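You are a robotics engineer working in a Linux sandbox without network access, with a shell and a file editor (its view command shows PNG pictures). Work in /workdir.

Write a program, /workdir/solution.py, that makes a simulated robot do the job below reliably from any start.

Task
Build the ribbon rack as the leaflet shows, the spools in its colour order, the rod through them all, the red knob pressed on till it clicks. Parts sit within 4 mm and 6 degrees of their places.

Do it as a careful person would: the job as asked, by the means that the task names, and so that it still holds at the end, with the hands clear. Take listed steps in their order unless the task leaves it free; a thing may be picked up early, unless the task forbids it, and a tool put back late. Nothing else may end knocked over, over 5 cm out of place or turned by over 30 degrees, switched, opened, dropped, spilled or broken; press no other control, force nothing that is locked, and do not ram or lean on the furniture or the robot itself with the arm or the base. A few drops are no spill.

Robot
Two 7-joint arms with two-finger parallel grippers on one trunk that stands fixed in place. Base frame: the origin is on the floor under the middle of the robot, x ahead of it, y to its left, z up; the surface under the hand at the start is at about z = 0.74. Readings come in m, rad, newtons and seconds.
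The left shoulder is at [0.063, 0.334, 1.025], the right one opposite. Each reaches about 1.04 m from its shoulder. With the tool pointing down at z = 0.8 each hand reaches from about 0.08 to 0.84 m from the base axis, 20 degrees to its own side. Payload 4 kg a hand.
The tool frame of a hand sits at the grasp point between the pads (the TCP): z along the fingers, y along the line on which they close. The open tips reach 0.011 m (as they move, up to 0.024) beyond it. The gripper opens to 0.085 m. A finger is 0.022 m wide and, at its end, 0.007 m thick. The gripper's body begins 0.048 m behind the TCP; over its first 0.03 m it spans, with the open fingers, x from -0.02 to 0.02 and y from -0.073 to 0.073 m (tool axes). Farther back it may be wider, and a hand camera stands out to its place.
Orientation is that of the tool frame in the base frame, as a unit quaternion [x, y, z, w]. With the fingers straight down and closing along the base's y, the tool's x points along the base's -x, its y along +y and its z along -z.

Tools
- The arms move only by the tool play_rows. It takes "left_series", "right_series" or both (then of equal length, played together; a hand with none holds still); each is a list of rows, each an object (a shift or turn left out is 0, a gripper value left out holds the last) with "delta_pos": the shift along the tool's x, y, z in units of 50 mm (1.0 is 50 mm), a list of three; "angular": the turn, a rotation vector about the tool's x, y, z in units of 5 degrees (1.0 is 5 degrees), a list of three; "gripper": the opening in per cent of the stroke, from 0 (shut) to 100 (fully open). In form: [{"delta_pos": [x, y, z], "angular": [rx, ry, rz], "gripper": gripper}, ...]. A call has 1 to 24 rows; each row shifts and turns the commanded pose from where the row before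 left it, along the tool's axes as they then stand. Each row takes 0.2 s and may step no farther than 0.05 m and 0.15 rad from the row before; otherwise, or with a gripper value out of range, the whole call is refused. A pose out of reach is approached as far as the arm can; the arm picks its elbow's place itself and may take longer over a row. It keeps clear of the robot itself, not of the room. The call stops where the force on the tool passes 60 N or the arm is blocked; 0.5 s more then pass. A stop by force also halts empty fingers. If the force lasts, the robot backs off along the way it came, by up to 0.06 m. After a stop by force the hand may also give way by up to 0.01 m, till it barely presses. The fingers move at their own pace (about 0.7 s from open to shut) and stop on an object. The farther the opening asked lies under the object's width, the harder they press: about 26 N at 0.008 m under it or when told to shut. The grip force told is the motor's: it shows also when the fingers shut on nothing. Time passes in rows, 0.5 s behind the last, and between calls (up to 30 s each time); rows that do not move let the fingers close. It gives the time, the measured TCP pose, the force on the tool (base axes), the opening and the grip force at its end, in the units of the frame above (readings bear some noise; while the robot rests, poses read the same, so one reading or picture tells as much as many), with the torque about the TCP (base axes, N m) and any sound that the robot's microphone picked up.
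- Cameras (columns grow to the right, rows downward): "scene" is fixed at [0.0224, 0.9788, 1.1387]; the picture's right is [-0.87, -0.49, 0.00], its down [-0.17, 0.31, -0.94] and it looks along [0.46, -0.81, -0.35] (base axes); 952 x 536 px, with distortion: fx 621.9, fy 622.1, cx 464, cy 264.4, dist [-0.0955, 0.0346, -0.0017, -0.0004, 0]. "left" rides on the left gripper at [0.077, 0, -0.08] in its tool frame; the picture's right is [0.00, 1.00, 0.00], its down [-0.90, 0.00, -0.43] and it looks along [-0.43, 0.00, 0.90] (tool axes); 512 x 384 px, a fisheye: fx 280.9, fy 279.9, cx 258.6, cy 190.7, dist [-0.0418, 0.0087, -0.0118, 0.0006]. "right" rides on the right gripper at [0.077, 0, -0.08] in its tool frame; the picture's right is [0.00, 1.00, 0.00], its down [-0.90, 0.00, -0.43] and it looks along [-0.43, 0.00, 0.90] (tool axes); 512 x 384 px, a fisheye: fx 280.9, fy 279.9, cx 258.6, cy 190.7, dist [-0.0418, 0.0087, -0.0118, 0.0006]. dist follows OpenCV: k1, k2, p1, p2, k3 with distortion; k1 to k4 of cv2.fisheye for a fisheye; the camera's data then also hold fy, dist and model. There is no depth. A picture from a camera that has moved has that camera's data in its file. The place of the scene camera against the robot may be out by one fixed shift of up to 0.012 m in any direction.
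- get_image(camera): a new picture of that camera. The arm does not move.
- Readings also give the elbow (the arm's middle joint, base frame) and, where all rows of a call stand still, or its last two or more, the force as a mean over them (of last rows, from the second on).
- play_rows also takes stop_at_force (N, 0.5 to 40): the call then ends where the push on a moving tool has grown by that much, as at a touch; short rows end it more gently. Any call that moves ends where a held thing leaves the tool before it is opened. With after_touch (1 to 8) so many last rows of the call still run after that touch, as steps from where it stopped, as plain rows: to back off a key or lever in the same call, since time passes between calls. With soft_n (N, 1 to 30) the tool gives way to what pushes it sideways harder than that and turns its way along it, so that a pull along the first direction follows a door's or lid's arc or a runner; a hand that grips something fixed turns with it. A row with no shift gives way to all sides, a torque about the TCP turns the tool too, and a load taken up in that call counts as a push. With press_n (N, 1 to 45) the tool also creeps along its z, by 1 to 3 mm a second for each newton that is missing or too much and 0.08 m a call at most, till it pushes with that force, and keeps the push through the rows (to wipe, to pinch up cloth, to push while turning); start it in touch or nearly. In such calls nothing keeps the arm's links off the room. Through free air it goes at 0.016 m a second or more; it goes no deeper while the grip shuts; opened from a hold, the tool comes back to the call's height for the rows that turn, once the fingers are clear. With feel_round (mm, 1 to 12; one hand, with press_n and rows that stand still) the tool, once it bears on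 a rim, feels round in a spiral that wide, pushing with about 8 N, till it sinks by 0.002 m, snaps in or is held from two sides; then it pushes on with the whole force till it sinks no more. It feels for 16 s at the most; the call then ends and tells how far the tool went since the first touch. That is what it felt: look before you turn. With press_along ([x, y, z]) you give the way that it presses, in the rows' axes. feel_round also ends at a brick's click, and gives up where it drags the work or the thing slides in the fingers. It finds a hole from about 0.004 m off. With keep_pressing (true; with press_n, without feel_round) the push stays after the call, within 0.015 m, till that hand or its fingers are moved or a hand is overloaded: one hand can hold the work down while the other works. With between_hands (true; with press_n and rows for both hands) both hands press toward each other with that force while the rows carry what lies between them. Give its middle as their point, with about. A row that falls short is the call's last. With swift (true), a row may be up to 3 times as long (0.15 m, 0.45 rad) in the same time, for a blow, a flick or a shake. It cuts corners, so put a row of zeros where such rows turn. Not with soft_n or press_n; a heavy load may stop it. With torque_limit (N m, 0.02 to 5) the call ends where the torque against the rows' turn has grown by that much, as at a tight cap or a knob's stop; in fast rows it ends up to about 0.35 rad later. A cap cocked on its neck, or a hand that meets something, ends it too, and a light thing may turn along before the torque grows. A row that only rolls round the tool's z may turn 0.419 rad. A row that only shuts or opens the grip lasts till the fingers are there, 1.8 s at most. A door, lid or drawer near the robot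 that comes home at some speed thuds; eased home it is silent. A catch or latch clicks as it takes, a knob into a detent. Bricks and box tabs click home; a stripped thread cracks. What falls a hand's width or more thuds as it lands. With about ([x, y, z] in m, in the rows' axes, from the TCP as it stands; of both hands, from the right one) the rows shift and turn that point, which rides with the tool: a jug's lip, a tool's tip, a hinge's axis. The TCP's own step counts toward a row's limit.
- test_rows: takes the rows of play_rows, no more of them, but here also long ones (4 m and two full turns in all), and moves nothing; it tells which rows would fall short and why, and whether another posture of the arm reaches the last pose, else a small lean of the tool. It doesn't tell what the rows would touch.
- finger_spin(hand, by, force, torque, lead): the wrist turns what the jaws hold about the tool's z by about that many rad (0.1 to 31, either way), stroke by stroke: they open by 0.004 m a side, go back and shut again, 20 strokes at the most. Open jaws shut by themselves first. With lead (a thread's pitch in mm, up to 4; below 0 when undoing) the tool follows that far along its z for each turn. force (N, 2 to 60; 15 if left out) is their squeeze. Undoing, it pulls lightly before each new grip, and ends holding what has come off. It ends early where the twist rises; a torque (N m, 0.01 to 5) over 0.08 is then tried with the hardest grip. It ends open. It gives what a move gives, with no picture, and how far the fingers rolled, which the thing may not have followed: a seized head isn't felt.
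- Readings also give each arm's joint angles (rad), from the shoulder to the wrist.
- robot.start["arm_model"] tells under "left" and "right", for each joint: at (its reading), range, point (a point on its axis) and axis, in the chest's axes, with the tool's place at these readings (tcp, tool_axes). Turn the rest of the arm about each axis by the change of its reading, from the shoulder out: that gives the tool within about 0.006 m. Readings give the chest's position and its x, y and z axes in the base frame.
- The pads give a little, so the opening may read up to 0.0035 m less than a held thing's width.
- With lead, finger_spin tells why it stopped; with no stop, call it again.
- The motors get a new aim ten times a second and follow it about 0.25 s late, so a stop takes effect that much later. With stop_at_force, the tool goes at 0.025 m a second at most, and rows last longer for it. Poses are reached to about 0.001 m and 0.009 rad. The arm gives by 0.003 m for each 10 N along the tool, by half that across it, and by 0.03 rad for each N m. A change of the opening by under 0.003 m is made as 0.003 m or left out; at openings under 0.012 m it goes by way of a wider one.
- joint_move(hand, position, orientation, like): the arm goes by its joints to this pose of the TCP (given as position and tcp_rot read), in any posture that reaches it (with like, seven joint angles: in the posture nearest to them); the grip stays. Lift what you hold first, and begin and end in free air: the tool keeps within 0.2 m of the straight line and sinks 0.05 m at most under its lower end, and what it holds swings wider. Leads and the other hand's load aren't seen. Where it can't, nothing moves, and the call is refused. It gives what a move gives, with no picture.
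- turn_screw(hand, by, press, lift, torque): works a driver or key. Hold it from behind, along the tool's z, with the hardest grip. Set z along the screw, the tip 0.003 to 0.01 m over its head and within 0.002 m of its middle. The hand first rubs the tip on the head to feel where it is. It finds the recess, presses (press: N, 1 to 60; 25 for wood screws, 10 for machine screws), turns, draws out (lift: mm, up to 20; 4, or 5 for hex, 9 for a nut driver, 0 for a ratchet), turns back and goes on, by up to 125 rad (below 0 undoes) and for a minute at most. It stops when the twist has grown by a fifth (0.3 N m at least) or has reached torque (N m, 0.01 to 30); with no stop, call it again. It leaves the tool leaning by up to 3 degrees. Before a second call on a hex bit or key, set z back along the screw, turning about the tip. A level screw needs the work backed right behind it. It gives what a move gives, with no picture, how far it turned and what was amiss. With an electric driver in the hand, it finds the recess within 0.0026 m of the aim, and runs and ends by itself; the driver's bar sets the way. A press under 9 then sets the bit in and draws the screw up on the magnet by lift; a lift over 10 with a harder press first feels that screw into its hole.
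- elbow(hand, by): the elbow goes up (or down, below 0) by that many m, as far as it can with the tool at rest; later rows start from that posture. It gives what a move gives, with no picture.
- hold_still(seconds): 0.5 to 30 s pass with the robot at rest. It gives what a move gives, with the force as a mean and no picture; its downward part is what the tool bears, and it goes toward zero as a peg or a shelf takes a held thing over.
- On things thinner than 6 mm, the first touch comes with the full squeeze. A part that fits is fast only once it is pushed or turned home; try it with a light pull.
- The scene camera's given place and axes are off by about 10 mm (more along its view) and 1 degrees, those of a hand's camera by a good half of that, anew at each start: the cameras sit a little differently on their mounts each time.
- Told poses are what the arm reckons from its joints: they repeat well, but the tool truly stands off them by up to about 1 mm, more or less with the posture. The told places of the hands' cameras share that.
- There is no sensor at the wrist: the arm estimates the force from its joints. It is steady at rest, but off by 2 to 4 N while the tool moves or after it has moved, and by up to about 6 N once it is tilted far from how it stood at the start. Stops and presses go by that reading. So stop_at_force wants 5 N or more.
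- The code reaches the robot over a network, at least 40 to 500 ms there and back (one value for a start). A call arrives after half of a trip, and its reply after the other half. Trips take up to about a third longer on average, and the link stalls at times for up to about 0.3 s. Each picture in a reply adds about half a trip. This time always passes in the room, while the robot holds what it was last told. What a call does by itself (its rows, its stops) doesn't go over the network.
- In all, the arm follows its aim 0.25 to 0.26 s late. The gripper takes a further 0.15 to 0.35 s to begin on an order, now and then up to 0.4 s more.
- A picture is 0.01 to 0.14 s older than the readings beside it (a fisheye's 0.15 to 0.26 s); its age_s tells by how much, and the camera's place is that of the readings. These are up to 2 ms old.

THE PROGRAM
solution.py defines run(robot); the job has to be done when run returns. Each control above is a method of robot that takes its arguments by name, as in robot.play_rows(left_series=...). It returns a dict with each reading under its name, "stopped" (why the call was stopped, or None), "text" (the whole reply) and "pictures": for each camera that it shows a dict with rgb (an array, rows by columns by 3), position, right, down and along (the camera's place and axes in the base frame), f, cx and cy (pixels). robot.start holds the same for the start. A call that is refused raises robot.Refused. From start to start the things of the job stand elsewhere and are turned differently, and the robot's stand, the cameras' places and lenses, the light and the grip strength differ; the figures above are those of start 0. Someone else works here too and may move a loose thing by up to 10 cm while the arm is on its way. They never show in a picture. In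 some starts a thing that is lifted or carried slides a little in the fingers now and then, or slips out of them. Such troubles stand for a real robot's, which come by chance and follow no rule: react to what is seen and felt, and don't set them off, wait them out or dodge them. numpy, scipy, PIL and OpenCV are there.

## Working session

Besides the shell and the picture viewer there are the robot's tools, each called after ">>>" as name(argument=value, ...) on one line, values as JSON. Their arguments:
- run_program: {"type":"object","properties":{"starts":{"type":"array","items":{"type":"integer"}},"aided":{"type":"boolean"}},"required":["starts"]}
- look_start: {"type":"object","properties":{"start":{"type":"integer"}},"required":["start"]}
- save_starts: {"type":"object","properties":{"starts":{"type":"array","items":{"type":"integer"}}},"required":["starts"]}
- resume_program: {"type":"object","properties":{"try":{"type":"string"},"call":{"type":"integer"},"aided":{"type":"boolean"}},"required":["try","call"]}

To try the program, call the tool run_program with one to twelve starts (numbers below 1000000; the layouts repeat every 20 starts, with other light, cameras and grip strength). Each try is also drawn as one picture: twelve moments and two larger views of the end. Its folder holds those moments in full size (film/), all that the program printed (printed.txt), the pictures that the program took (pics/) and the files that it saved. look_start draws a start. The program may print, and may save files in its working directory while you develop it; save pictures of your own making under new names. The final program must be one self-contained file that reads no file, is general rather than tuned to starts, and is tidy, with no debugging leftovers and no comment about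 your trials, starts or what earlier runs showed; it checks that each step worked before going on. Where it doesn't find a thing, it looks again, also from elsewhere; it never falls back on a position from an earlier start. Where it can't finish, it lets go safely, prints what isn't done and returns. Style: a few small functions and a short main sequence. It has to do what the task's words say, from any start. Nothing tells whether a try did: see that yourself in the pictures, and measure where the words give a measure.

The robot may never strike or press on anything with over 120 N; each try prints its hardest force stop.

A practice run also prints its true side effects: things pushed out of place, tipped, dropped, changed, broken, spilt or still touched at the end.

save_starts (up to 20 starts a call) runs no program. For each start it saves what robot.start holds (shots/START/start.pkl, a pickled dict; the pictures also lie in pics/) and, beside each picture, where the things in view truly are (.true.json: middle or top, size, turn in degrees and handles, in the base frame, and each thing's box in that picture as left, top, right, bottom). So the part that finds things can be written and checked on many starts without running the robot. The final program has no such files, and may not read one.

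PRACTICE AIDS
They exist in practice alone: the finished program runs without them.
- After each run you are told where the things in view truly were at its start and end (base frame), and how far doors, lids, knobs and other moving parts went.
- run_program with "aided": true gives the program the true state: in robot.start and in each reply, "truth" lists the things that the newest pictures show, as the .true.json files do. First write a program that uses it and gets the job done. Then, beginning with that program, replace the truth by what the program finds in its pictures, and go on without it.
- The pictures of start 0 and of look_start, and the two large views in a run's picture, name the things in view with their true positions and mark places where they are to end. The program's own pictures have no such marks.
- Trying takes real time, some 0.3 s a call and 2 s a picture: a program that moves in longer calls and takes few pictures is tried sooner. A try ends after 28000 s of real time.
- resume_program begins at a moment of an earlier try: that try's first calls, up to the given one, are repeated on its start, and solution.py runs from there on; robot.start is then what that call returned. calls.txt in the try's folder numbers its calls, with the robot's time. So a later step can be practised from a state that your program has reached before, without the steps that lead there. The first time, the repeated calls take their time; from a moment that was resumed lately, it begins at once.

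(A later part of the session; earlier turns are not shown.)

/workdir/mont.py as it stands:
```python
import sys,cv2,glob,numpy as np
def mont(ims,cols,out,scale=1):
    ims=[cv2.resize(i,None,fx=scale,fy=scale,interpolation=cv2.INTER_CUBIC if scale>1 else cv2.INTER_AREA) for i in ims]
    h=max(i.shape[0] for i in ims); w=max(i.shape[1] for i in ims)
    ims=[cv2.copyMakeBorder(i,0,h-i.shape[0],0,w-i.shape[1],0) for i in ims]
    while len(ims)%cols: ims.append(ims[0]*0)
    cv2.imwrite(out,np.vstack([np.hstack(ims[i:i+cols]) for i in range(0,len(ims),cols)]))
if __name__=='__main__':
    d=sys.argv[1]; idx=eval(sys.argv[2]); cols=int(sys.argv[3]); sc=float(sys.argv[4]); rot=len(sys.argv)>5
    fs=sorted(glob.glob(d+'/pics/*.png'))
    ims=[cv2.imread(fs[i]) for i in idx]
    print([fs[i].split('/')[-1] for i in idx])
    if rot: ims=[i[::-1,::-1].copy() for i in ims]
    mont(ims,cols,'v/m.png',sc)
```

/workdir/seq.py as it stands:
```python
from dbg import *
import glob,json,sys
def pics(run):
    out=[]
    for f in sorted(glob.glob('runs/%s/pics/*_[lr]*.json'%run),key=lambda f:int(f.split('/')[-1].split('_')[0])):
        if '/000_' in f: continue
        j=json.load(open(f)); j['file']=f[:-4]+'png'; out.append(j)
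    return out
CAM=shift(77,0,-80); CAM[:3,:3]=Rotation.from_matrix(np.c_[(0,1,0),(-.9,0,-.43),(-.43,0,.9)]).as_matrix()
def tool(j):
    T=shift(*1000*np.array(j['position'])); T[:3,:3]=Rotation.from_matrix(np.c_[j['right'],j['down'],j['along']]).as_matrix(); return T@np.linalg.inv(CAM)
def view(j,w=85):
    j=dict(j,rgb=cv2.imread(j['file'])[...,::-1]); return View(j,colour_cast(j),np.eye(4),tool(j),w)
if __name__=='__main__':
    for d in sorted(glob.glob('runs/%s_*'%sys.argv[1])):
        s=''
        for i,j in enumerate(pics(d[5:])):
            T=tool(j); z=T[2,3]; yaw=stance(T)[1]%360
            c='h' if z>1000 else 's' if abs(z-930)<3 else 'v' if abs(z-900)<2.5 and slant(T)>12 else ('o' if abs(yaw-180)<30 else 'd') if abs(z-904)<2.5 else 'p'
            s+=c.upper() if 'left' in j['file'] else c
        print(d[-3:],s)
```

>>> run_program(starts=[300,301,302,303,304,305,318,319,326,329,332,337])

```text
start 300: the program ran to its end; ended at 702 s after 451 calls; force stops 0; side effects: none; picture: runs/033_start300/film.png
truly, at the start (base frame, m): ribbon rack base middle [0.428, 0.185, 0.754], turned -97.0 degrees; rack end middle [0.475, 0.55, 0.784], turned -86.0 degrees; guide bar middle [0.386, 0.494, 0.757], turned -86.0 degrees; rack end middle [0.482, 0.45, 0.784], turned -86.0 degrees; guide bar middle [0.343, 0.491, 0.757], turned -86.0 degrees; pink ribbon spool middle [0.362, -0.092, 0.775], turned 176.0 degrees; orange ribbon spool middle [0.466, -0.039, 0.775], turned 176.0 degrees; yellow ribbon spool middle [0.458, -0.158, 0.775], turned 176.0 degrees; green ribbon spool middle [0.366, -0.032, 0.775], turned 176.0 degrees; blue ribbon spool middle [0.354, -0.211, 0.775], turned 176.0 degrees; purple ribbon spool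 middle [0.462, -0.098, 0.775], turned 176.0 degrees; spool rod middle [0.295, 0.487, 0.764], turned -100.0 degrees; red end knob middle [0.299, -0.057, 0.765], turned 86.0 degrees; white ribbon spool middle [0.358, -0.151, 0.775], turned 176.0 degrees; ribbon spool board middle [0.389, -0.123, 0.75], turned -94.0 degrees; ribbon rack leaflet middle [0.726, 0.182, 0.873], turned -98.0 degrees
truly, at the end (base frame, m): ribbon rack base middle [0.427, 0.187, 0.754], turned -97.0 degrees; rack end middle [0.439, 0.282, 0.78], turned -97.0 degrees; guide bar middle [0.476, 0.18, 0.773], turned -97.0 degrees; rack end middle [0.415, 0.091, 0.78], turned -97.0 degrees; guide bar middle [0.378, 0.192, 0.773], turned -97.0 degrees; pink ribbon spool middle [0.437, 0.26, 0.783], turned 172.0 degrees; orange ribbon spool middle [0.434, 0.231, 0.783], turned 173.0 degrees; yellow ribbon spool middle [0.43, 0.202, 0.783], turned 173.0 degrees; green ribbon spool middle [0.426, 0.173, 0.783], turned 173.0 degrees; blue ribbon spool middle [0.423, 0.144, 0.783], turned 172.0 degrees; purple ribbon spool middle [0.417, 0.114, 0.783], turned 173.0 degrees; spool rod middle [0.427, 0.191, 0.783], turned 173.0 degrees; red end knob middle [0.412, 0.073, 0.783], turned -7.0 degrees; white ribbon spool middle [0.355, -0.151, 0.775], turned -4.0 degrees; rack parts board middle [0.405, 0.495, 0.75], turned -86.0 degrees; ribbon spool board middle [0.388, -0.123, 0.75], turned -94.0 degrees

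start 301: the program ran to its end; ended at 800 s after 490 calls; force stops 0; side effects: none; picture: runs/033_start301/film.png
truly, at the start (base frame, m): ribbon rack base middle [0.545, 0.071, 0.754], turned -91.0 degrees; rack end middle [0.579, 0.409, 0.784], turned -96.0 degrees; guide bar middle [0.482, 0.368, 0.757], turned -96.0 degrees; rack end middle [0.569, 0.309, 0.784], turned -96.0 degrees; guide bar middle [0.438, 0.372, 0.757], turned -96.0 degrees; pink ribbon spool middle [0.446, -0.23, 0.775], turned -167.0 degrees; orange ribbon spool middle [0.53, -0.149, 0.775], turned -167.0 degrees; yellow ribbon spool middle [0.556, -0.266, 0.775], turned -167.0 degrees; green ribbon spool middle [0.432, -0.171, 0.775], turned -167.0 degrees; blue ribbon spool middle [0.472, -0.347, 0.775], turned -167.0 degrees; purple ribbon spool middle [0.543, -0.208, 0.775], turned -167.0 degrees; spool rod middle [0.391, 0.377, 0.764], turned -110.0 degrees; red end knob middle [0.375, -0.215, 0.765], turned 103.0 degrees; white ribbon spool middle [0.459, -0.288, 0.775], turned -167.0 degrees; ribbon spool board middle [0.481, -0.252, 0.75], turned -77.0 degrees; rack parts board middle [0.502, 0.366, 0.75], turned -96.0 degrees
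truly, at the end (base frame, m): ribbon rack base middle [0.545, 0.067, 0.754], turned -91.0 degrees; rack end middle [0.546, 0.163, 0.78], turned -91.0 degrees; guide bar middle [0.496, 0.068, 0.773], turned -91.0 degrees; rack end middle [0.543, -0.029, 0.78], turned -91.0 degrees; guide bar middle [0.594, 0.066, 0.773], turned -91.0 degrees; pink ribbon spool middle [0.545, 0.141, 0.783], turned -1.0 degrees; orange ribbon spool middle [0.545, 0.111, 0.783], turned -1.0 degrees; yellow ribbon spool middle [0.545, 0.083, 0.783], turned -1.0 degrees; green ribbon spool middle [0.545, 0.054, 0.783], turned 179.0 degrees; blue ribbon spool middle [0.543, 0.024, 0.783], turned -1.0 degrees; purple ribbon spool middle [0.545, -0.005, 0.783], turned 179.0 degrees; spool rod middle [0.544, 0.071, 0.783], turned -1.0 degrees; red end knob middle [0.543, -0.048, 0.783], turned 179.0 degrees; white ribbon spool middle [0.462, -0.287, 0.775], turned -168.0 degrees; rack parts board middle [0.504, 0.366, 0.75], turned -96.0 degrees; ribbon spool board middle [0.484, -0.252, 0.75], turned -78.0 degrees

start 302: the program ran to its end; ended at 697 s after 452 calls; force stops 0; side effects: none; picture: runs/033_start302/film.png
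truly, at the start (base frame, m): ribbon rack base middle [0.425, 0.02, 0.754], turned -87.0 degrees; rack end middle [0.487, 0.352, 0.784], turned -98.0 degrees; guide bar middle [0.389, 0.315, 0.757], turned -98.0 degrees; rack end middle [0.473, 0.253, 0.784], turned -98.0 degrees; guide bar middle [0.345, 0.321, 0.757], turned -98.0 degrees; pink ribbon spool middle [0.353, -0.237, 0.775], turned 169.0 degrees; orange ribbon spool middle [0.462, -0.197, 0.775], turned 169.0 degrees; yellow ribbon spool middle [0.439, -0.315, 0.775], turned 169.0 degrees; green ribbon spool middle [0.364, -0.178, 0.775], turned 169.0 degrees; blue ribbon spool middle [0.33, -0.355, 0.775], turned 169.0 degrees; purple ribbon spool middle [0.451, -0.256, 0.775], turned 169.0 degrees; spool rod middle [0.298, 0.328, 0.764], turned -112.0 degrees; red end knob middle [0.294, -0.195, 0.765], turned 80.0 degrees; white ribbon spool middle [0.341, -0.296, 0.775], turned 169.0 degrees; ribbon spool board middle [0.376, -0.272, 0.75], turned -101.0 degrees; ribbon rack leaflet middle [0.7, 0.016, 0.873], turned -85.0 degrees
truly, at the end (base frame, m): ribbon rack base middle [0.426, 0.022, 0.754], turned -87.0 degrees; rack end middle [0.421, 0.117, 0.78], turned -87.0 degrees; guide bar middle [0.475, 0.024, 0.773], turned -87.0 degrees; rack end middle [0.431, -0.074, 0.78], turned -87.0 degrees; guide bar middle [0.377, 0.019, 0.773], turned -87.0 degrees; pink ribbon spool middle [0.423, 0.095, 0.783], turned -177.0 degrees; orange ribbon spool middle [0.424, 0.066, 0.783], turned -177.0 degrees; yellow ribbon spool middle [0.426, 0.037, 0.783], turned -177.0 degrees; green ribbon spool middle [0.427, 0.009, 0.783], turned -177.0 degrees; blue ribbon spool middle [0.429, -0.02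, 0.783], turned -177.0 degrees; purple ribbon spool middle [0.43, -0.049, 0.783], turned -177.0 degrees; spool rod middle [0.426, 0.026, 0.783], turned 3.0 degrees; red end knob middle [0.432, -0.093, 0.783], turned 5.0 degrees; white ribbon spool middle [0.343, -0.296, 0.775], turned 169.0 degrees; rack parts board middle [0.41, 0.312, 0.75], turned -98.0 degrees; ribbon spool board middle [0.377, -0.272, 0.75], turned -101.0 degrees

start 303: the program ran to its end; ended at 874 s after 523 calls; force stops 0; side effects: none; picture: runs/033_start303/film.png
truly, at the start (base frame, m): ribbon rack base middle [0.538, 0.176, 0.754], turned -89.0 degrees; rack end middle [0.573, 0.504, 0.784], turned -90.0 degrees; guide bar middle [0.481, 0.454, 0.757], turned -90.0 degrees; rack end middle [0.573, 0.404, 0.784], turned -90.0 degrees; guide bar middle [0.437, 0.454, 0.757], turned -90.0 degrees; pink ribbon spool middle [0.452, -0.13, 0.775], turned -165.0 degrees; orange ribbon spool middle [0.533, -0.046, 0.775], turned -165.0 degrees; yellow ribbon spool middle [0.564, -0.162, 0.775], turned -165.0 degrees; green ribbon spool middle [0.436, -0.072, 0.775], turned -165.0 degrees; blue ribbon spool middle [0.483, -0.246, 0.775], turned -165.0 degrees; purple ribbon spool middle [0.549, -0.104, 0.775], turned -165.0 degrees; spool rod middle [0.389, 0.454, 0.764], turned -104.0 degrees; red end knob middle [0.381, -0.119, 0.765], turned 106.0 degrees; white ribbon spool middle [0.468, -0.188, 0.775], turned -165.0 degrees; ribbon spool board middle [0.488, -0.152, 0.75], turned -75.0 degrees; rack parts board middle [0.501, 0.454, 0.75], turned -90.0 degrees
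truly, at the end (base frame, m): ribbon rack base middle [0.539, 0.18, 0.754], turned -90.0 degrees; rack end middle [0.539, 0.084, 0.78], turned -90.0 degrees; guide bar middle [0.587, 0.18, 0.773], turned -90.0 degrees; rack end middle [0.538, 0.276, 0.78], turned -90.0 degrees; guide bar middle [0.489, 0.18, 0.773], turned -90.0 degrees; pink ribbon spool middle [0.539, 0.254, 0.783], turned -180.0 degrees; orange ribbon spool middle [0.539, 0.225, 0.783], turned -180.0 degrees; yellow ribbon spool middle [0.54, 0.196, 0.783], turned -180.0 degrees; green ribbon spool middle [0.54, 0.167, 0.783], turned -180.0 degrees; blue ribbon spool middle [0.539, 0.138, 0.783], turned 0.0 degrees; purple ribbon spool middle [0.54, 0.109, 0.783], turned -180.0 degrees; spool rod middle [0.538, 0.184, 0.783], turned 0.0 degrees; red end knob middle [0.538, 0.065, 0.783], turned 1.0 degrees; white ribbon spool middle [0.466, -0.189, 0.775], turned 15.0 degrees; rack parts board middle [0.501, 0.454, 0.75], turned -90.0 degrees; ribbon spool board middle [0.488, -0.152, 0.75], turned -75.0 degrees

start 304: the program ran to its end; ended at 726 s after 474 calls; force stops 0; side effects: none; picture: runs/033_start304/film.png
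truly, at the start (base frame, m): ribbon rack base middle [0.477, 0.062, 0.754], turned -87.0 degrees; rack end middle [0.504, 0.431, 0.784], turned -79.0 degrees; guide bar middle [0.423, 0.364, 0.757], turned -79.0 degrees; rack end middle [0.523, 0.333, 0.784], turned -79.0 degrees; guide bar middle [0.38, 0.355, 0.757], turned -79.0 degrees; pink ribbon spool middle [0.404, -0.203, 0.775], turned -174.0 degrees; orange ribbon spool middle [0.497, -0.132, 0.775], turned -174.0 degrees; yellow ribbon spool middle [0.511, -0.251, 0.775], turned -174.0 degrees; green ribbon spool middle [0.398, -0.143, 0.775], turned -174.0 degrees; blue ribbon spool middle [0.418, -0.322, 0.775], turned -174.0 degrees; purple ribbon spool middle [0.504, -0.192, 0.775], turned -174.0 degrees; spool rod middle [0.333, 0.346, 0.764], turned -93.0 degrees; red end knob middle [0.336, -0.181, 0.765], turned 97.0 degrees; white ribbon spool middle [0.411, -0.263, 0.775], turned -174.0 degrees; ribbon spool board middle [0.437, -0.23, 0.75], turned -84.0 degrees; ribbon rack leaflet middle [0.744, 0.069, 0.873], turned -93.0 degrees
truly, at the end (base frame, m): ribbon rack base middle [0.476, 0.06, 0.754], turned -87.0 degrees; rack end middle [0.48, -0.036, 0.78], turned -87.0 degrees; guide bar middle [0.524, 0.062, 0.773], turned 93.0 degrees; rack end middle [0.471, 0.156, 0.78], turned -87.0 degrees; guide bar middle [0.427, 0.057, 0.773], turned 93.0 degrees; pink ribbon spool middle [0.473, 0.133, 0.783], turned -177.0 degrees; orange ribbon spool middle [0.474, 0.104, 0.783], turned -177.0 degrees; yellow ribbon spool middle [0.476, 0.076, 0.783], turned -177.0 degrees; green ribbon spool middle [0.477, 0.046, 0.783], turned -178.0 degrees; blue ribbon spool middle [0.478, 0.017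, 0.783], turned 3.0 degrees; purple ribbon spool middle [0.48, -0.011, 0.783], turned -177.0 degrees; spool rod middle [0.475, 0.064, 0.783], turned 3.0 degrees; red end knob middle [0.481, -0.055, 0.783], turned 176.0 degrees; white ribbon spool middle [0.413, -0.262, 0.775], turned -174.0 degrees; rack parts board middle [0.441, 0.367, 0.75], turned -79.0 degrees; ribbon spool board middle [0.438, -0.229, 0.75], turned -84.0 degrees

start 305: the program ran to its end; ended at 787 s after 467 calls; force stops 0; side effects: none; picture: runs/033_start305/film.png
truly, at the start (base frame, m): ribbon rack base middle [0.496, 0.069, 0.754], turned -94.0 degrees; rack end middle [0.526, 0.428, 0.784], turned -90.0 degrees; guide bar middle [0.434, 0.377, 0.757], turned -90.0 degrees; rack end middle [0.527, 0.328, 0.784], turned -90.0 degrees; guide bar middle [0.39, 0.377, 0.757], turned -90.0 degrees; pink ribbon spool middle [0.414, -0.208, 0.775], turned -163.0 degrees; orange ribbon spool middle [0.492, -0.121, 0.775], turned -163.0 degrees; yellow ribbon spool middle [0.527, -0.236, 0.775], turned -163.0 degrees; green ribbon spool middle [0.396, -0.151, 0.775], turned -163.0 degrees; blue ribbon spool middle [0.45, -0.323, 0.775], turned -163.0 degrees; purple ribbon spool middle [0.51, -0.178, 0.775], turned -163.0 degrees; spool rod middle [0.342, 0.377, 0.764], turned -104.0 degrees; red end knob middle [0.342, -0.199, 0.765], turned 108.0 degrees; white ribbon spool middle [0.432, -0.265, 0.775], turned -163.0 degrees; rack parts board middle [0.454, 0.377, 0.75], turned -90.0 degrees; ribbon spool board middle [0.451, -0.228, 0.75], turned -73.0 degrees
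truly, at the end (base frame, m): ribbon rack base middle [0.495, 0.066, 0.754], turned -93.0 degrees; rack end middle [0.501, 0.162, 0.78], turned -93.0 degrees; guide bar middle [0.544, 0.063, 0.773], turned -93.0 degrees; rack end middle [0.49, -0.03, 0.78], turned -93.0 degrees; guide bar middle [0.447, 0.068, 0.773], turned -93.0 degrees; pink ribbon spool middle [0.498, 0.14, 0.783], turned -3.0 degrees; orange ribbon spool middle [0.498, 0.11, 0.783], turned 177.0 degrees; yellow ribbon spool middle [0.495, 0.081, 0.783], turned -3.0 degrees; green ribbon spool middle [0.495, 0.053, 0.783], turned 177.0 degrees; blue ribbon spool middle [0.492, 0.024, 0.783], turned -3.0 degrees; purple ribbon spool middle [0.492, -0.005, 0.783], turned 177.0 degrees; spool rod middle [0.495, 0.07, 0.783], turned -3.0 degrees; red end knob middle [0.489, -0.049, 0.783], turned 177.0 degrees; white ribbon spool middle [0.434, -0.265, 0.775], turned -163.0 degrees; ribbon spool board middle [0.453, -0.227, 0.75], turned -73.0 degrees; rack parts board middle [0.456, 0.377, 0.75], turned -90.0 degrees

start 318: the program ran to its end; ended at 877 s after 454 calls; force stops 0; side effects: none; picture: runs/033_start318/film.png
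truly, at the start (base frame, m): ribbon rack base middle [0.487, 0.024, 0.754], turned -80.0 degrees; rack end middle [0.511, 0.37, 0.784], turned -85.0 degrees; guide bar middle [0.423, 0.313, 0.757], turned -85.0 degrees; rack end middle [0.519, 0.27, 0.784], turned -85.0 degrees; guide bar middle [0.379, 0.309, 0.757], turned -85.0 degrees; pink ribbon spool middle [0.4, -0.244, 0.775], turned -168.0 degrees; orange ribbon spool middle [0.486, -0.165, 0.775], turned -168.0 degrees; yellow ribbon spool middle [0.511, -0.283, 0.775], turned -168.0 degrees; green ribbon spool middle [0.388, -0.185, 0.775], turned -168.0 degrees; blue ribbon spool middle [0.425, -0.362, 0.775], turned -168.0 degrees; purple ribbon spool middle [0.498, -0.224, 0.775], turned -168.0 degrees; spool rod middle [0.332, 0.305, 0.764], turned -100.0 degrees; red end knob middle [0.33, -0.228, 0.765], turned 102.0 degrees; white ribbon spool middle [0.413, -0.303, 0.775], turned -168.0 degrees; ribbon spool board middle [0.435, -0.268, 0.75], turned -78.0 degrees; rack parts board middle [0.443, 0.314, 0.75], turned -85.0 degrees
truly, at the end (base frame, m): ribbon rack base middle [0.488, 0.022, 0.754], turned -81.0 degrees; rack end middle [0.503, -0.073, 0.78], turned -81.0 degrees; guide bar middle [0.536, 0.029, 0.773], turned 99.0 degrees; rack end middle [0.472, 0.117, 0.78], turned -81.0 degrees; guide bar middle [0.44, 0.014, 0.773], turned 99.0 degrees; pink ribbon spool middle [0.477, 0.095, 0.783], turned -171.0 degrees; orange ribbon spool middle [0.481, 0.066, 0.783], turned -171.0 degrees; yellow ribbon spool middle [0.484, 0.037, 0.783], turned 9.0 degrees; green ribbon spool middle [0.49, 0.009, 0.783], turned 9.0 degrees; blue ribbon spool middle [0.494, -0.02, 0.783],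 turned 9.0 degrees; purple ribbon spool middle [0.5, -0.048, 0.783], turned -171.0 degrees; spool rod middle [0.487, 0.026, 0.783], turned -171.0 degrees; red end knob middle [0.507, -0.091, 0.783], turned -171.0 degrees; white ribbon spool middle [0.415, -0.302, 0.775], turned -169.0 degrees; ribbon spool board middle [0.438, -0.267, 0.75], turned -79.0 degrees; rack parts board middle [0.442, 0.314, 0.75], turned -85.0 degrees

start 319: the program ran to its end; ended at 700 s after 452 calls; force stops 0; side effects: none; picture: runs/033_start319/film.png
truly, at the start (base frame, m): ribbon rack base middle [0.532, 0.071, 0.754], turned -99.0 degrees; rack end middle [0.583, 0.404, 0.784], turned -98.0 degrees; guide bar middle [0.485, 0.368, 0.757], turned -98.0 degrees; rack end middle [0.569, 0.305, 0.784], turned -98.0 degrees; guide bar middle [0.441, 0.374, 0.757], turned -98.0 degrees; pink ribbon spool middle [0.463, -0.199, 0.775], turned 174.0 degrees; orange ribbon spool middle [0.568, -0.15, 0.775], turned 174.0 degrees; yellow ribbon spool middle [0.556, -0.269, 0.775], turned 174.0 degrees; green ribbon spool middle [0.469, -0.14, 0.775], turned 174.0 degrees; blue ribbon spool middle [0.451, -0.319, 0.775], turned 174.0 degrees; purple ribbon spool middle [0.562, -0.209, 0.775], turned 174.0 degrees; spool rod middle [0.394, 0.38, 0.764], turned -112.0 degrees; red end knob middle [0.4, -0.163, 0.765], turned 85.0 degrees; white ribbon spool middle [0.457, -0.259, 0.775], turned 174.0 degrees; ribbon spool board middle [0.489, -0.232, 0.75], turned -96.0 degrees; rack parts board middle [0.505, 0.365, 0.75], turned -98.0 degrees
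truly, at the end (base frame, m): ribbon rack base middle [0.532, 0.069, 0.754], turned -99.0 degrees; rack end middle [0.547, 0.164, 0.78], turned -99.0 degrees; guide bar middle [0.58, 0.062, 0.773], turned -99.0 degrees; rack end middle [0.516, -0.026, 0.78], turned -99.0 degrees; guide bar middle [0.484, 0.076, 0.773], turned -99.0 degrees; pink ribbon spool middle [0.544, 0.142, 0.783], turned 171.0 degrees; orange ribbon spool middle [0.539, 0.113, 0.783], turned 171.0 degrees; yellow ribbon spool middle [0.535, 0.085, 0.783], turned 171.0 degrees; green ribbon spool middle [0.53, 0.056, 0.783], turned 171.0 degrees; blue ribbon spool middle [0.526, 0.027, 0.783], turned 171.0 degrees; purple ribbon spool middle [0.521, -0.002, 0.783], turned 171.0 degrees; spool rod middle [0.532, 0.074, 0.783], turned 171.0 degrees; red end knob middle [0.514, -0.043, 0.783], turned 171.0 degrees; white ribbon spool middle [0.455, -0.259, 0.775], turned -6.0 degrees; rack parts board middle [0.503, 0.364, 0.75], turned -98.0 degrees; ribbon spool board middle [0.488, -0.232, 0.75], turned -96.0 degrees

start 326: the program ran to its end; ended at 806 s after 468 calls; force stops 0; side effects: none; picture: runs/033_start326/film.png
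truly, at the start (base frame, m): ribbon rack base middle [0.546, 0.075, 0.754], turned -99.0 degrees; rack end middle [0.567, 0.421, 0.784], turned -88.0 degrees; guide bar middle [0.477, 0.368, 0.757], turned -88.0 degrees; rack end middle [0.571, 0.321, 0.784], turned -88.0 degrees; guide bar middle [0.433, 0.366, 0.757], turned -88.0 degrees; pink ribbon spool middle [0.46, -0.19, 0.775], turned 166.0 degrees; orange ribbon spool middle [0.572, -0.156, 0.775], turned 166.0 degrees; yellow ribbon spool middle [0.543, -0.273, 0.775], turned 166.0 degrees; green ribbon spool middle [0.475, -0.132, 0.775], turned 166.0 degrees; blue ribbon spool middle [0.431, -0.307, 0.775], turned 166.0 degrees; purple ribbon spool middle [0.557, -0.214, 0.775], turned 166.0 degrees; spool rod middle [0.385, 0.365, 0.764], turned -102.0 degrees; red end knob middle [0.404, -0.145, 0.765], turned 76.0 degrees; white ribbon spool middle [0.446, -0.248, 0.775], turned 166.0 degrees; ribbon spool board middle [0.482, -0.226, 0.75], turned -104.0 degrees; rack parts board middle [0.497, 0.369, 0.75], turned -88.0 degrees
truly, at the end (base frame, m): ribbon rack base middle [0.546, 0.072, 0.754], turned -99.0 degrees; rack end middle [0.531, -0.023, 0.78], turned -99.0 degrees; guide bar middle [0.594, 0.064, 0.773], turned -99.0 degrees; rack end middle [0.56, 0.167, 0.78], turned -99.0 degrees; guide bar middle [0.497, 0.079, 0.773], turned -99.0 degrees; pink ribbon spool middle [0.556, 0.145, 0.783], turned -9.0 degrees; orange ribbon spool middle [0.552, 0.116, 0.783], turned 171.0 degrees; yellow ribbon spool middle [0.548, 0.087, 0.783], turned 171.0 degrees; green ribbon spool middle [0.544, 0.058, 0.783], turned 171.0 degrees; blue ribbon spool middle [0.54, 0.03, 0.783], turned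 171.0 degrees; purple ribbon spool middle [0.535, 0.001, 0.783], turned 171.0 degrees; spool rod middle [0.547, 0.076, 0.783], turned 171.0 degrees; red end knob middle [0.529, -0.041, 0.783], turned 171.0 degrees; white ribbon spool middle [0.447, -0.249, 0.775], turned 166.0 degrees; ribbon spool board middle [0.483, -0.227, 0.75], turned -104.0 degrees; rack parts board middle [0.495, 0.369, 0.75], turned -88.0 degrees

start 329: the program ran to its end; ended at 670 s after 447 calls; force stops 0; side effects: none; picture: runs/033_start329/film.png
truly, at the start (base frame, m): ribbon rack base middle [0.436, 0.039, 0.754], turned -96.0 degrees; rack end middle [0.465, 0.389, 0.784], turned -89.0 degrees; guide bar middle [0.374, 0.337, 0.757], turned -89.0 degrees; rack end middle [0.467, 0.289, 0.784], turned -89.0 degrees; guide bar middle [0.33, 0.335, 0.757], turned -89.0 degrees; pink ribbon spool middle [0.369, -0.246, 0.775], turned 175.0 degrees; orange ribbon spool middle [0.474, -0.195, 0.775], turned 175.0 degrees; yellow ribbon spool middle [0.464, -0.314, 0.775], turned 175.0 degrees; green ribbon spool middle [0.375, -0.186, 0.775], turned 175.0 degrees; blue ribbon spool middle [0.359, -0.365, 0.775], turned 175.0 degrees; purple ribbon spool middle [0.469, -0.254, 0.775], turned 175.0 degrees; spool rod middle [0.282, 0.334, 0.764], turned -103.0 degrees; red end knob middle [0.306, -0.21, 0.765], turned 85.0 degrees; ribbon rack leaflet middle [0.706, 0.01, 0.873], turned -84.0 degrees; white ribbon spool middle [0.364, -0.305, 0.775], turned 175.0 degrees; ribbon spool board middle [0.396, -0.278, 0.75], turned -95.0 degrees
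truly, at the end (base frame, m): ribbon rack base middle [0.436, 0.038, 0.754], turned -96.0 degrees; rack end middle [0.425, -0.058, 0.78], turned -96.0 degrees; guide bar middle [0.484, 0.031, 0.773], turned 84.0 degrees; rack end middle [0.446, 0.133, 0.78], turned -96.0 degrees; guide bar middle [0.387, 0.042, 0.773], turned 84.0 degrees; pink ribbon spool middle [0.444, 0.11, 0.783], turned 174.0 degrees; orange ribbon spool middle [0.441, 0.082, 0.783], turned 174.0 degrees; yellow ribbon spool middle [0.438, 0.053, 0.783], turned 174.0 degrees; green ribbon spool middle [0.435, 0.024, 0.783], turned 174.0 degrees; blue ribbon spool middle [0.43, -0.005, 0.783], turned -6.0 degrees; purple ribbon spool middle [0.429, -0.034, 0.783], turned 174.0 degrees; spool rod middle [0.436, 0.042, 0.783], turned -6.0 degrees; red end knob middle [0.423, -0.077, 0.783], turned 174.0 degrees; white ribbon spool middle [0.361, -0.305, 0.775], turned -5.0 degrees; rack parts board middle [0.394, 0.337, 0.75], turned -89.0 degrees; ribbon spool board middle [0.395, -0.278, 0.75], turned -95.0 degrees

start 332: the program ran to its end; ended at 771 s after 466 calls; force stops 0; side effects: none; picture: runs/033_start332/film.png
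truly, at the start (base frame, m): ribbon rack base middle [0.471, 0.133, 0.754], turned -80.0 degrees; rack end middle [0.525, 0.48, 0.784], turned -91.0 degrees; guide bar middle [0.432, 0.432, 0.757], turned -91.0 degrees; rack end middle [0.524, 0.38, 0.784], turned -91.0 degrees; guide bar middle [0.388, 0.432, 0.757], turned -91.0 degrees; pink ribbon spool middle [0.402, -0.171, 0.775], turned -166.0 degrees; orange ribbon spool middle [0.484, -0.088, 0.775], turned -166.0 degrees; yellow ribbon spool middle [0.514, -0.205, 0.775], turned -166.0 degrees; green ribbon spool middle [0.387, -0.113, 0.775], turned -166.0 degrees; blue ribbon spool middle [0.431, -0.287, 0.775], turned -166.0 degrees; purple ribbon spool middle [0.499, -0.146, 0.775], turned -166.0 degrees; spool rod middle [0.34, 0.433, 0.764], turned -105.0 degrees; red end knob middle [0.331, -0.158, 0.765], turned 105.0 degrees; white ribbon spool middle [0.417, -0.229, 0.775], turned -166.0 degrees; ribbon spool board middle [0.438, -0.193, 0.75], turned -76.0 degrees; rack parts board middle [0.452, 0.431, 0.75], turned -91.0 degrees
truly, at the end (base frame, m): ribbon rack base middle [0.472, 0.131, 0.754], turned -80.0 degrees; rack end middle [0.456, 0.225, 0.78], turned -80.0 degrees; guide bar middle [0.52, 0.138, 0.773], turned -80.0 degrees; rack end middle [0.488, 0.036, 0.78], turned -80.0 degrees; guide bar middle [0.424, 0.121, 0.773], turned -80.0 degrees; pink ribbon spool middle [0.46, 0.203, 0.783], turned -170.0 degrees; orange ribbon spool middle [0.464, 0.174, 0.783], turned 10.0 degrees; yellow ribbon spool middle [0.47, 0.146, 0.783], turned -170.0 degrees; green ribbon spool middle [0.475, 0.117, 0.783], turned -170.0 degrees; blue ribbon spool middle [0.479, 0.089, 0.783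], turned 10.0 degrees; purple ribbon spool middle [0.485, 0.06, 0.783], turned -170.0 degrees; spool rod middle [0.472, 0.135, 0.783], turned 10.0 degrees; red end knob middle [0.492, 0.018, 0.783], turned -173.0 degrees; white ribbon spool middle [0.419, -0.228, 0.775], turned -166.0 degrees; rack parts board middle [0.453, 0.431, 0.75], turned -91.0 degrees; ribbon spool board middle [0.44, -0.192, 0.75], turned -76.0 degrees

start 337: the program ran to its end; ended at 842 s after 470 calls; force stops 0; side effects: none; picture: runs/033_start337/film.png
truly, at the start (base frame, m): ribbon rack base middle [0.541, 0.056, 0.754], turned -78.0 degrees; rack end middle [0.574, 0.407, 0.784], turned -97.0 degrees; guide bar middle [0.476, 0.369, 0.757], turned -97.0 degrees; rack end middle [0.561, 0.308, 0.784], turned -97.0 degrees; guide bar middle [0.432, 0.375, 0.757], turned -97.0 degrees; pink ribbon spool middle [0.444, -0.216, 0.775], turned -178.0 degrees; orange ribbon spool middle [0.542, -0.152, 0.775], turned -178.0 degrees; yellow ribbon spool middle [0.547, -0.272, 0.775], turned -178.0 degrees; green ribbon spool middle [0.442, -0.156, 0.775], turned -178.0 degrees; blue ribbon spool middle [0.449, -0.336, 0.775], turned -178.0 degrees; purple ribbon spool middle [0.544, -0.212, 0.775], turned -178.0 degrees; spool rod middle [0.385, 0.381, 0.764], turned -112.0 degrees; red end knob middle [0.377, -0.189, 0.765], turned 93.0 degrees; white ribbon spool middle [0.447, -0.276, 0.775], turned -178.0 degrees; ribbon rack leaflet middle [0.817, 0.087, 0.873], turned -92.0 degrees; rack parts board middle [0.496, 0.367, 0.75], turned -97.0 degrees
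truly, at the end (base frame, m): ribbon rack base middle [0.54, 0.056, 0.754], turned -78.0 degrees; rack end middle [0.521, 0.15, 0.78], turned -78.0 degrees; guide bar middle [0.492, 0.046, 0.773], turned -78.0 degrees; rack end middle [0.56, -0.038, 0.78], turned -78.0 degrees; guide bar middle [0.588, 0.065, 0.773], turned -78.0 degrees; pink ribbon spool middle [0.526, 0.128, 0.783], turned -168.0 degrees; orange ribbon spool middle [0.532, 0.099, 0.783], turned -168.0 degrees; yellow ribbon spool middle [0.537, 0.071, 0.782], turned -168.0 degrees; green ribbon spool middle [0.544, 0.043, 0.783], turned -168.0 degrees; blue ribbon spool middle [0.548, 0.014, 0.783], turned 12.0 degrees; purple ribbon spool middle [0.556, -0.014, 0.783], turned -168.0 degrees; spool rod middle [0.539, 0.06, 0.783], turned 12.0 degrees; red end knob middle [0.563, -0.056, 0.783], turned -168.0 degrees; white ribbon spool middle [0.448, -0.276, 0.775], turned -178.0 degrees; rack parts board middle [0.497, 0.366, 0.75], turned -98.0 degrees; ribbon spool board middle [0.476, -0.245, 0.75], turned -88.0 degrees
```

```bash
cd /workdir && python - <<'EOF'
import re
s=open('chk.py').read()
new='''E={300:"427 187 754 -97;439 282 780 -97;476 180 773 -97;415 91 780 -97;378 192 773 -97;437 260 783 172;434 231 783 173;430 202 783 173;426 173 783 173;423 144 783 172;417 114 783 173;427 191 783 173;412 73 783 -7",
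301:"545 67 754 -91;546 163 780 -91;496 68 773 -91;543 -29 780 -91;594 66 773 -91;545 141 783 -1;545 111 783 -1;545 83 783 -1;545 54 783 179;543 24 783 -1;545 -5 783 179;544 71 783 -1;543 -48 783 179",
302:"426 22 754 -87;421 117 780 -87;475 24 773 -87;431 -74 780 -87;377 19 773 -87;423 95 783 -177;424 66 783 -177;426 37 783 -177;427 9 783 -177;429 -20 783 -177;430 -49 783 -177;426 26 783 3;432 -93 783 5",
303:"539 180 754 -90;539 84 780 -90;587 180 773 -90;538 276 780 -90;489 180 773 -90;539 254 783 -180;539 225 783 -180;540 196 783 -180;540 167 783 -180;539 138 783 0;540 109 783 -180;538 184 783 0;538 65 783 1",
304:"476 60 754 -87;480 -36 780 -87;524 62 773 93;471 156 780 -87;427 57 773 93;473 133 783 -177;474 104 783 -177;476 76 783 -177;477 46 783 -178;478 17 783 3;480 -11 783 -177;475 64 783 3;481 -55 783 176",
305:"495 66 754 -93;501 162 780 -93;544 63 773 -93;490 -30 780 -93;447 68 773 -93;498 140 783 -3;498 110 783 177;495 81 783 -3;495 53 783 177;492 24 783 -3;492 -5 783 177;495 70 783 -3;489 -49 783 177",
318:"488 22 754 -81;503 -73 780 -81;536 29 773 99;472 117 780 -81;440 14 773 99;477 95 783 -171;481 66 783 -171;484 37 783 9;490 9 783 9;494 -20 783 9;500 -48 783 -171;487 26 783 -171;507 -91 783 -171",
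319:"532 69 754 -99;547 164 780 -99;580 62 773 -99;516 -26 780 -99;484 76 773 -99;544 142 783 171;539 113 783 171;535 85 783 171;530 56 783 171;526 27 783 171;521 -2 783 171;532 74 783 171;514 -43 783 171",
326:"546 72 754 -99;531 -23 780 -99;594 64 773 -99;560 167 780 -99;497 79 773 -99;556 145 783 -9;552 116 783 171;548 87 783 171;544 58 783 171;540 30 783 171;535 1 783 171;547 76 783 171;529 -41 783 171",
329:"436 38 754 -96;425 -58 780 -96;484 31 773 84;446 133 780 -96;387 42 773 84;444 110 783 174;441 82 783 174;438 53 783 174;435 24 783 174;430 -5 783 -6;429 -34 783 174;436 42 783 -6;423 -77 783 174",
332:"472 131 754 -80;456 225 780 -80;520 138 773 -80;488 36 780 -80;424 121 773 -80;460 203 783 -170;464 174 783 10;470 146 783 -170;475 117 783 -170;479 89 783 10;485 60 783 -170;472 135 783 10;492 18 783 -173",
337:"540 56 754 -78;521 150 780 -78;492 46 773 -78;560 -38 780 -78;588 65 773 -78;526 128 783 -168;532 99 783 -168;537 71 782 -168;544 43 783 -168;548 14 783 12;556 -14 783 -168;539 60 783 12;563 -56 783 -168"}
'''
s=re.sub(r'E=\{.*?\}\n',lambda m:new,s,1,flags=re.S).replace('032_','033_')
open('chk.py','w').write(s)
EOF
python chk.py; cat runs/033*/printed.txt | wc -c; OMP_NUM_THREADS=1 python seq.py 033 | sed -E 's/hpdppdHPDPPD//; s/[Dd]//g'; cmp solution.py runs/033_start300/solution.py && echo same
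```

```text
300 worst mm 2.0 worst deg 1.0 rod-knob 118.9 pictures 104
301 worst mm 2.0 worst deg 0.0 rod-knob 119.0 pictures 114
302 worst mm 1.7 worst deg 2.0 rod-knob 119.2 pictures 102
303 worst mm 1.9 worst deg 1.0 rod-knob 119.0 pictures 125
304 worst mm 1.8 worst deg 7.0 rod-knob 119.2 pictures 111
305 worst mm 1.9 worst deg 0.0 rod-knob 119.2 pictures 108
318 worst mm 1.9 worst deg 0.0 rod-knob 118.7 pictures 103
319 worst mm 1.9 worst deg 0.0 rod-knob 118.4 pictures 104
326 worst mm 2.0 worst deg 0.0 rod-knob 118.4 pictures 104
329 worst mm 2.0 worst deg 0.0 rod-knob 119.7 pictures 104
332 worst mm 1.5 worst deg 3.0 rod-knob 118.7 pictures 107
337 worst mm 1.7 worst deg 0.0 rod-knob 118.5 pictures 109
0
300 OSSVPPoPPOOPPoPPOossvpppoopppoopppoopppoopppoopppoOPPooPOOPPooPOOPPppPooooooooooOoppppo
301 OSSVPPoPPOOPPoPPOossvpppoopppoopppooppossvpppoopppoopppoOPPooPOOPPooPOOPPppPooooooooooOoppppo
302 OSSVPPoPPOOPPoPPOossvpppoopppoopppoopppoopppoopppoOPPooPOOPPooPOOPPppPooooooooooOoppppo
303 OSSVPPoPPOssvSSVPPoPoooPPOOPPoPPOossvpppoopppoopppoopppoopppoopppoOPPooPOOPPooPOOPPppPooooooooooOoppppo
304 OSSVPPoPPOOPPoPPOossvpppoopppoopppoopppoopppoopppoOPPooPOOPPooPOOPPppPooooooooooOoppppo
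305 OSSVPPoPPoopPPOOPPoPPOossvpppoopppoopppoopppoopppoopppoOPPooPOOPPooPOOPPppPooooooooooOoppppo
318 OSSVPPoPPOOPPoPPOossvpppoopppoopppoopppoopppoopppoOPPooPOOPPooPOOPPppPooooooooooOoppppo
319 OSSVPPoPPOOPPoPPOossvpppoopppoopppoopppoopppoopppoOPPooPOOPPooPOOPPppPooooooooooOoppppo
326 OSSVPPoPPOOPPoPPOossvpppoopppoopppoopppoopppoopppoOPPooPOOPPooPOOPPppPooooooooooOoppppo
329 OSSVPPoPPOOPPoPPOossvpppoopppoopppoopppoopppoopppoOPPooPOOPPooPOOPPppPooooooooooOoppppo
332 OSSVPPoPPOOPPoPPOossvpppoopppoopppoopppoopppoopppoOPPooPOOPPooPOOPPppPooooooooooOoppppo
337 OSSVPPoPPOOPPoPPOossvpppoopppooppossvpppoopppoopppoopppoOPPooPOOPPooPOOPPppPooooooooooOoppppo
same<stdin>:16: DeprecationWarning: 'count' is passed as positional argument
```

```bash
cd /workdir && cmp solution.py final_033.py && echo same && cat t66.py && echo ---- && cat t67.py && echo ---- && cat seq.py && ls | head -150
```

```text
same
from seq import *
P=pics('032_start216'); V=[view(j) for j in P[-2:]]
base=shift(489,8,754)@turn(z=3); knob=base@shift(0,-115,29.5); ends=[(END,base@shift(0,y,26)) for y in (-96,96)]
for v in V:
    x,m,e=fit(lambda x:[(v,v.told@nudge(x),BASE,base,ends+[(KNOB,knob)]+v.gripper)],[8,8,8,.7,.7,.7],(25,20,12,6,3,2,2)); v.camera=v.told@nudge(x); print('base',m,e)
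p,share,n=refine(V,KNOB,knob,ends+[(BASE,base)],(3,3,3,8,8,8),(6,3,2,2)); print('knob',offset(knob,p),share,n)
ims=[cv2.resize(rect(v,base,(1,0),(-150,-70),(-30,30),29.5,s=5),(400,300)) for v in V]
for run,idx in ((206,(23,25,27,78,79,82)),(212,(67,68)),(215,(79,80)),(214,(45,48)),(217,(45,48))):
    P=pics('032_start%d'%run)
    for i in idx:
        im=cv2.resize(cv2.imread(P[i]['file']),(400,300),interpolation=cv2.INTER_AREA); cv2.putText(im,'%d p%d'%(run,i),(4,20),0,0.6,(0,255,255),2); ims.append(im)
mont(ims,4,'v/m.png',1)
----
from seq import *
P=pics('032_start206'); ims=[]
for i in range(68,91): print(i,P[i]['file'].split('/')[-1],tool(P[i])[:3,3].round(),end=' | ')
for i in (70,73,74,75,76,77,84,87):
    im=cv2.resize(cv2.imread(P[i]['file']),(400,300),interpolation=cv2.INTER_AREA); cv2.putText(im,'p%d'%i,(4,20),0,0.6,(0,255,255),2); ims.append(im)
mont(ims,4,'v/m.png',1)
L=[l.split() for l in open('runs/032_start206/calls.txt')]; G=[k for k,l in enumerate(L) if l[-1]=='get_image']
print(); print([(l[1],l[-1][0]) for l in L[G[73]:G[78]]])
----
from dbg import *
import glob,json,sys
def pics(run):
    out=[]
    for f in sorted(glob.glob('runs/%s/pics/*_[lr]*.json'%run),key=lambda f:int(f.split('/')[-1].split('_')[0])):
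        if '/000_' in f: continue
        j=json.load(open(f)); j['file']=f[:-4]+'png'; out.append(j)
    return out
CAM=shift(77,0,-80); CAM[:3,:3]=Rotation.from_matrix(np.c_[(0,1,0),(-.9,0,-.43),(-.43,0,.9)]).as_matrix()
def tool(j):
    T=shift(*1000*np.array(j['position'])); T[:3,:3]=Rotation.from_matrix(np.c_[j['right'],j['down'],j['along']]).as_matrix(); return T@np.linalg.inv(CAM)
def view(j,w=85):
    j=dict(j,rgb=cv2.imread(j['file'])[...,::-1]); return View(j,colour_cast(j),np.eye(4),tool(j),w)
if __name__=='__main__':
    for d in sorted(glob.glob('runs/%s_*'%sys.argv[1])):
        s=''
        for i,j in enumerate(pics(d[5:])):
            T=tool(j); z=T[2,3]; yaw=stance(T)[1]%360
            c='h' if z>1000 else 's' if abs(z-930)<3 else 'v' if abs(z-900)<2.5 and slant(T)>12 else ('o' if abs(yaw-180)<30 else 'd') if abs(z-904)<2.5 else 'p'
            s+=c.upper() if 'left' in j['file'] else c
        print(d[-3:],s)
a.txt
bo.pkl
build.sh
cal0.py
chk.py
col.py
collect.py
core.py
dbg.py
dev.py
drops.py
drops2.py
e1.py
e2.py
e3.py
e4.py
e5.py
e6.py
ed.py
elb.py
final_032.py
final_033.py
fing.pkl
geo.py
ik.py
kn.pkl
lay.py
lg.sh
lib0.py
lint.py
m003.npy
meas.py
mont.py
pics
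prep.py
pv.py
res.py
runs
seq.py
shots
solution.py
src
src_028
src_031
src_032
src_033
src_pre_tidy
src_v1
st.sh
start0
stats.py
t1.py
t10.py
t11.py
t12.py
t13.py
t2.py
t20.py
t21.py
t3.py
t30.py
t31.py
t32.py
t33.py
t34.py
t35.py
t36.py
t37.py
t38.py
t39.py
t4.py
t40.py
t5.py
t50.py
t51.py
t52.py
t53.py
t54.py
t55.py
t56.py
t57.py
t58.py
t59.py
t6.py
t60.py
t61.py
t62.py
t63.py
t64.py
t65.py
t66.py
t67.py
t68.py
t69.py
t7.py
t8.py
t9.pkl
t9.py
v
```

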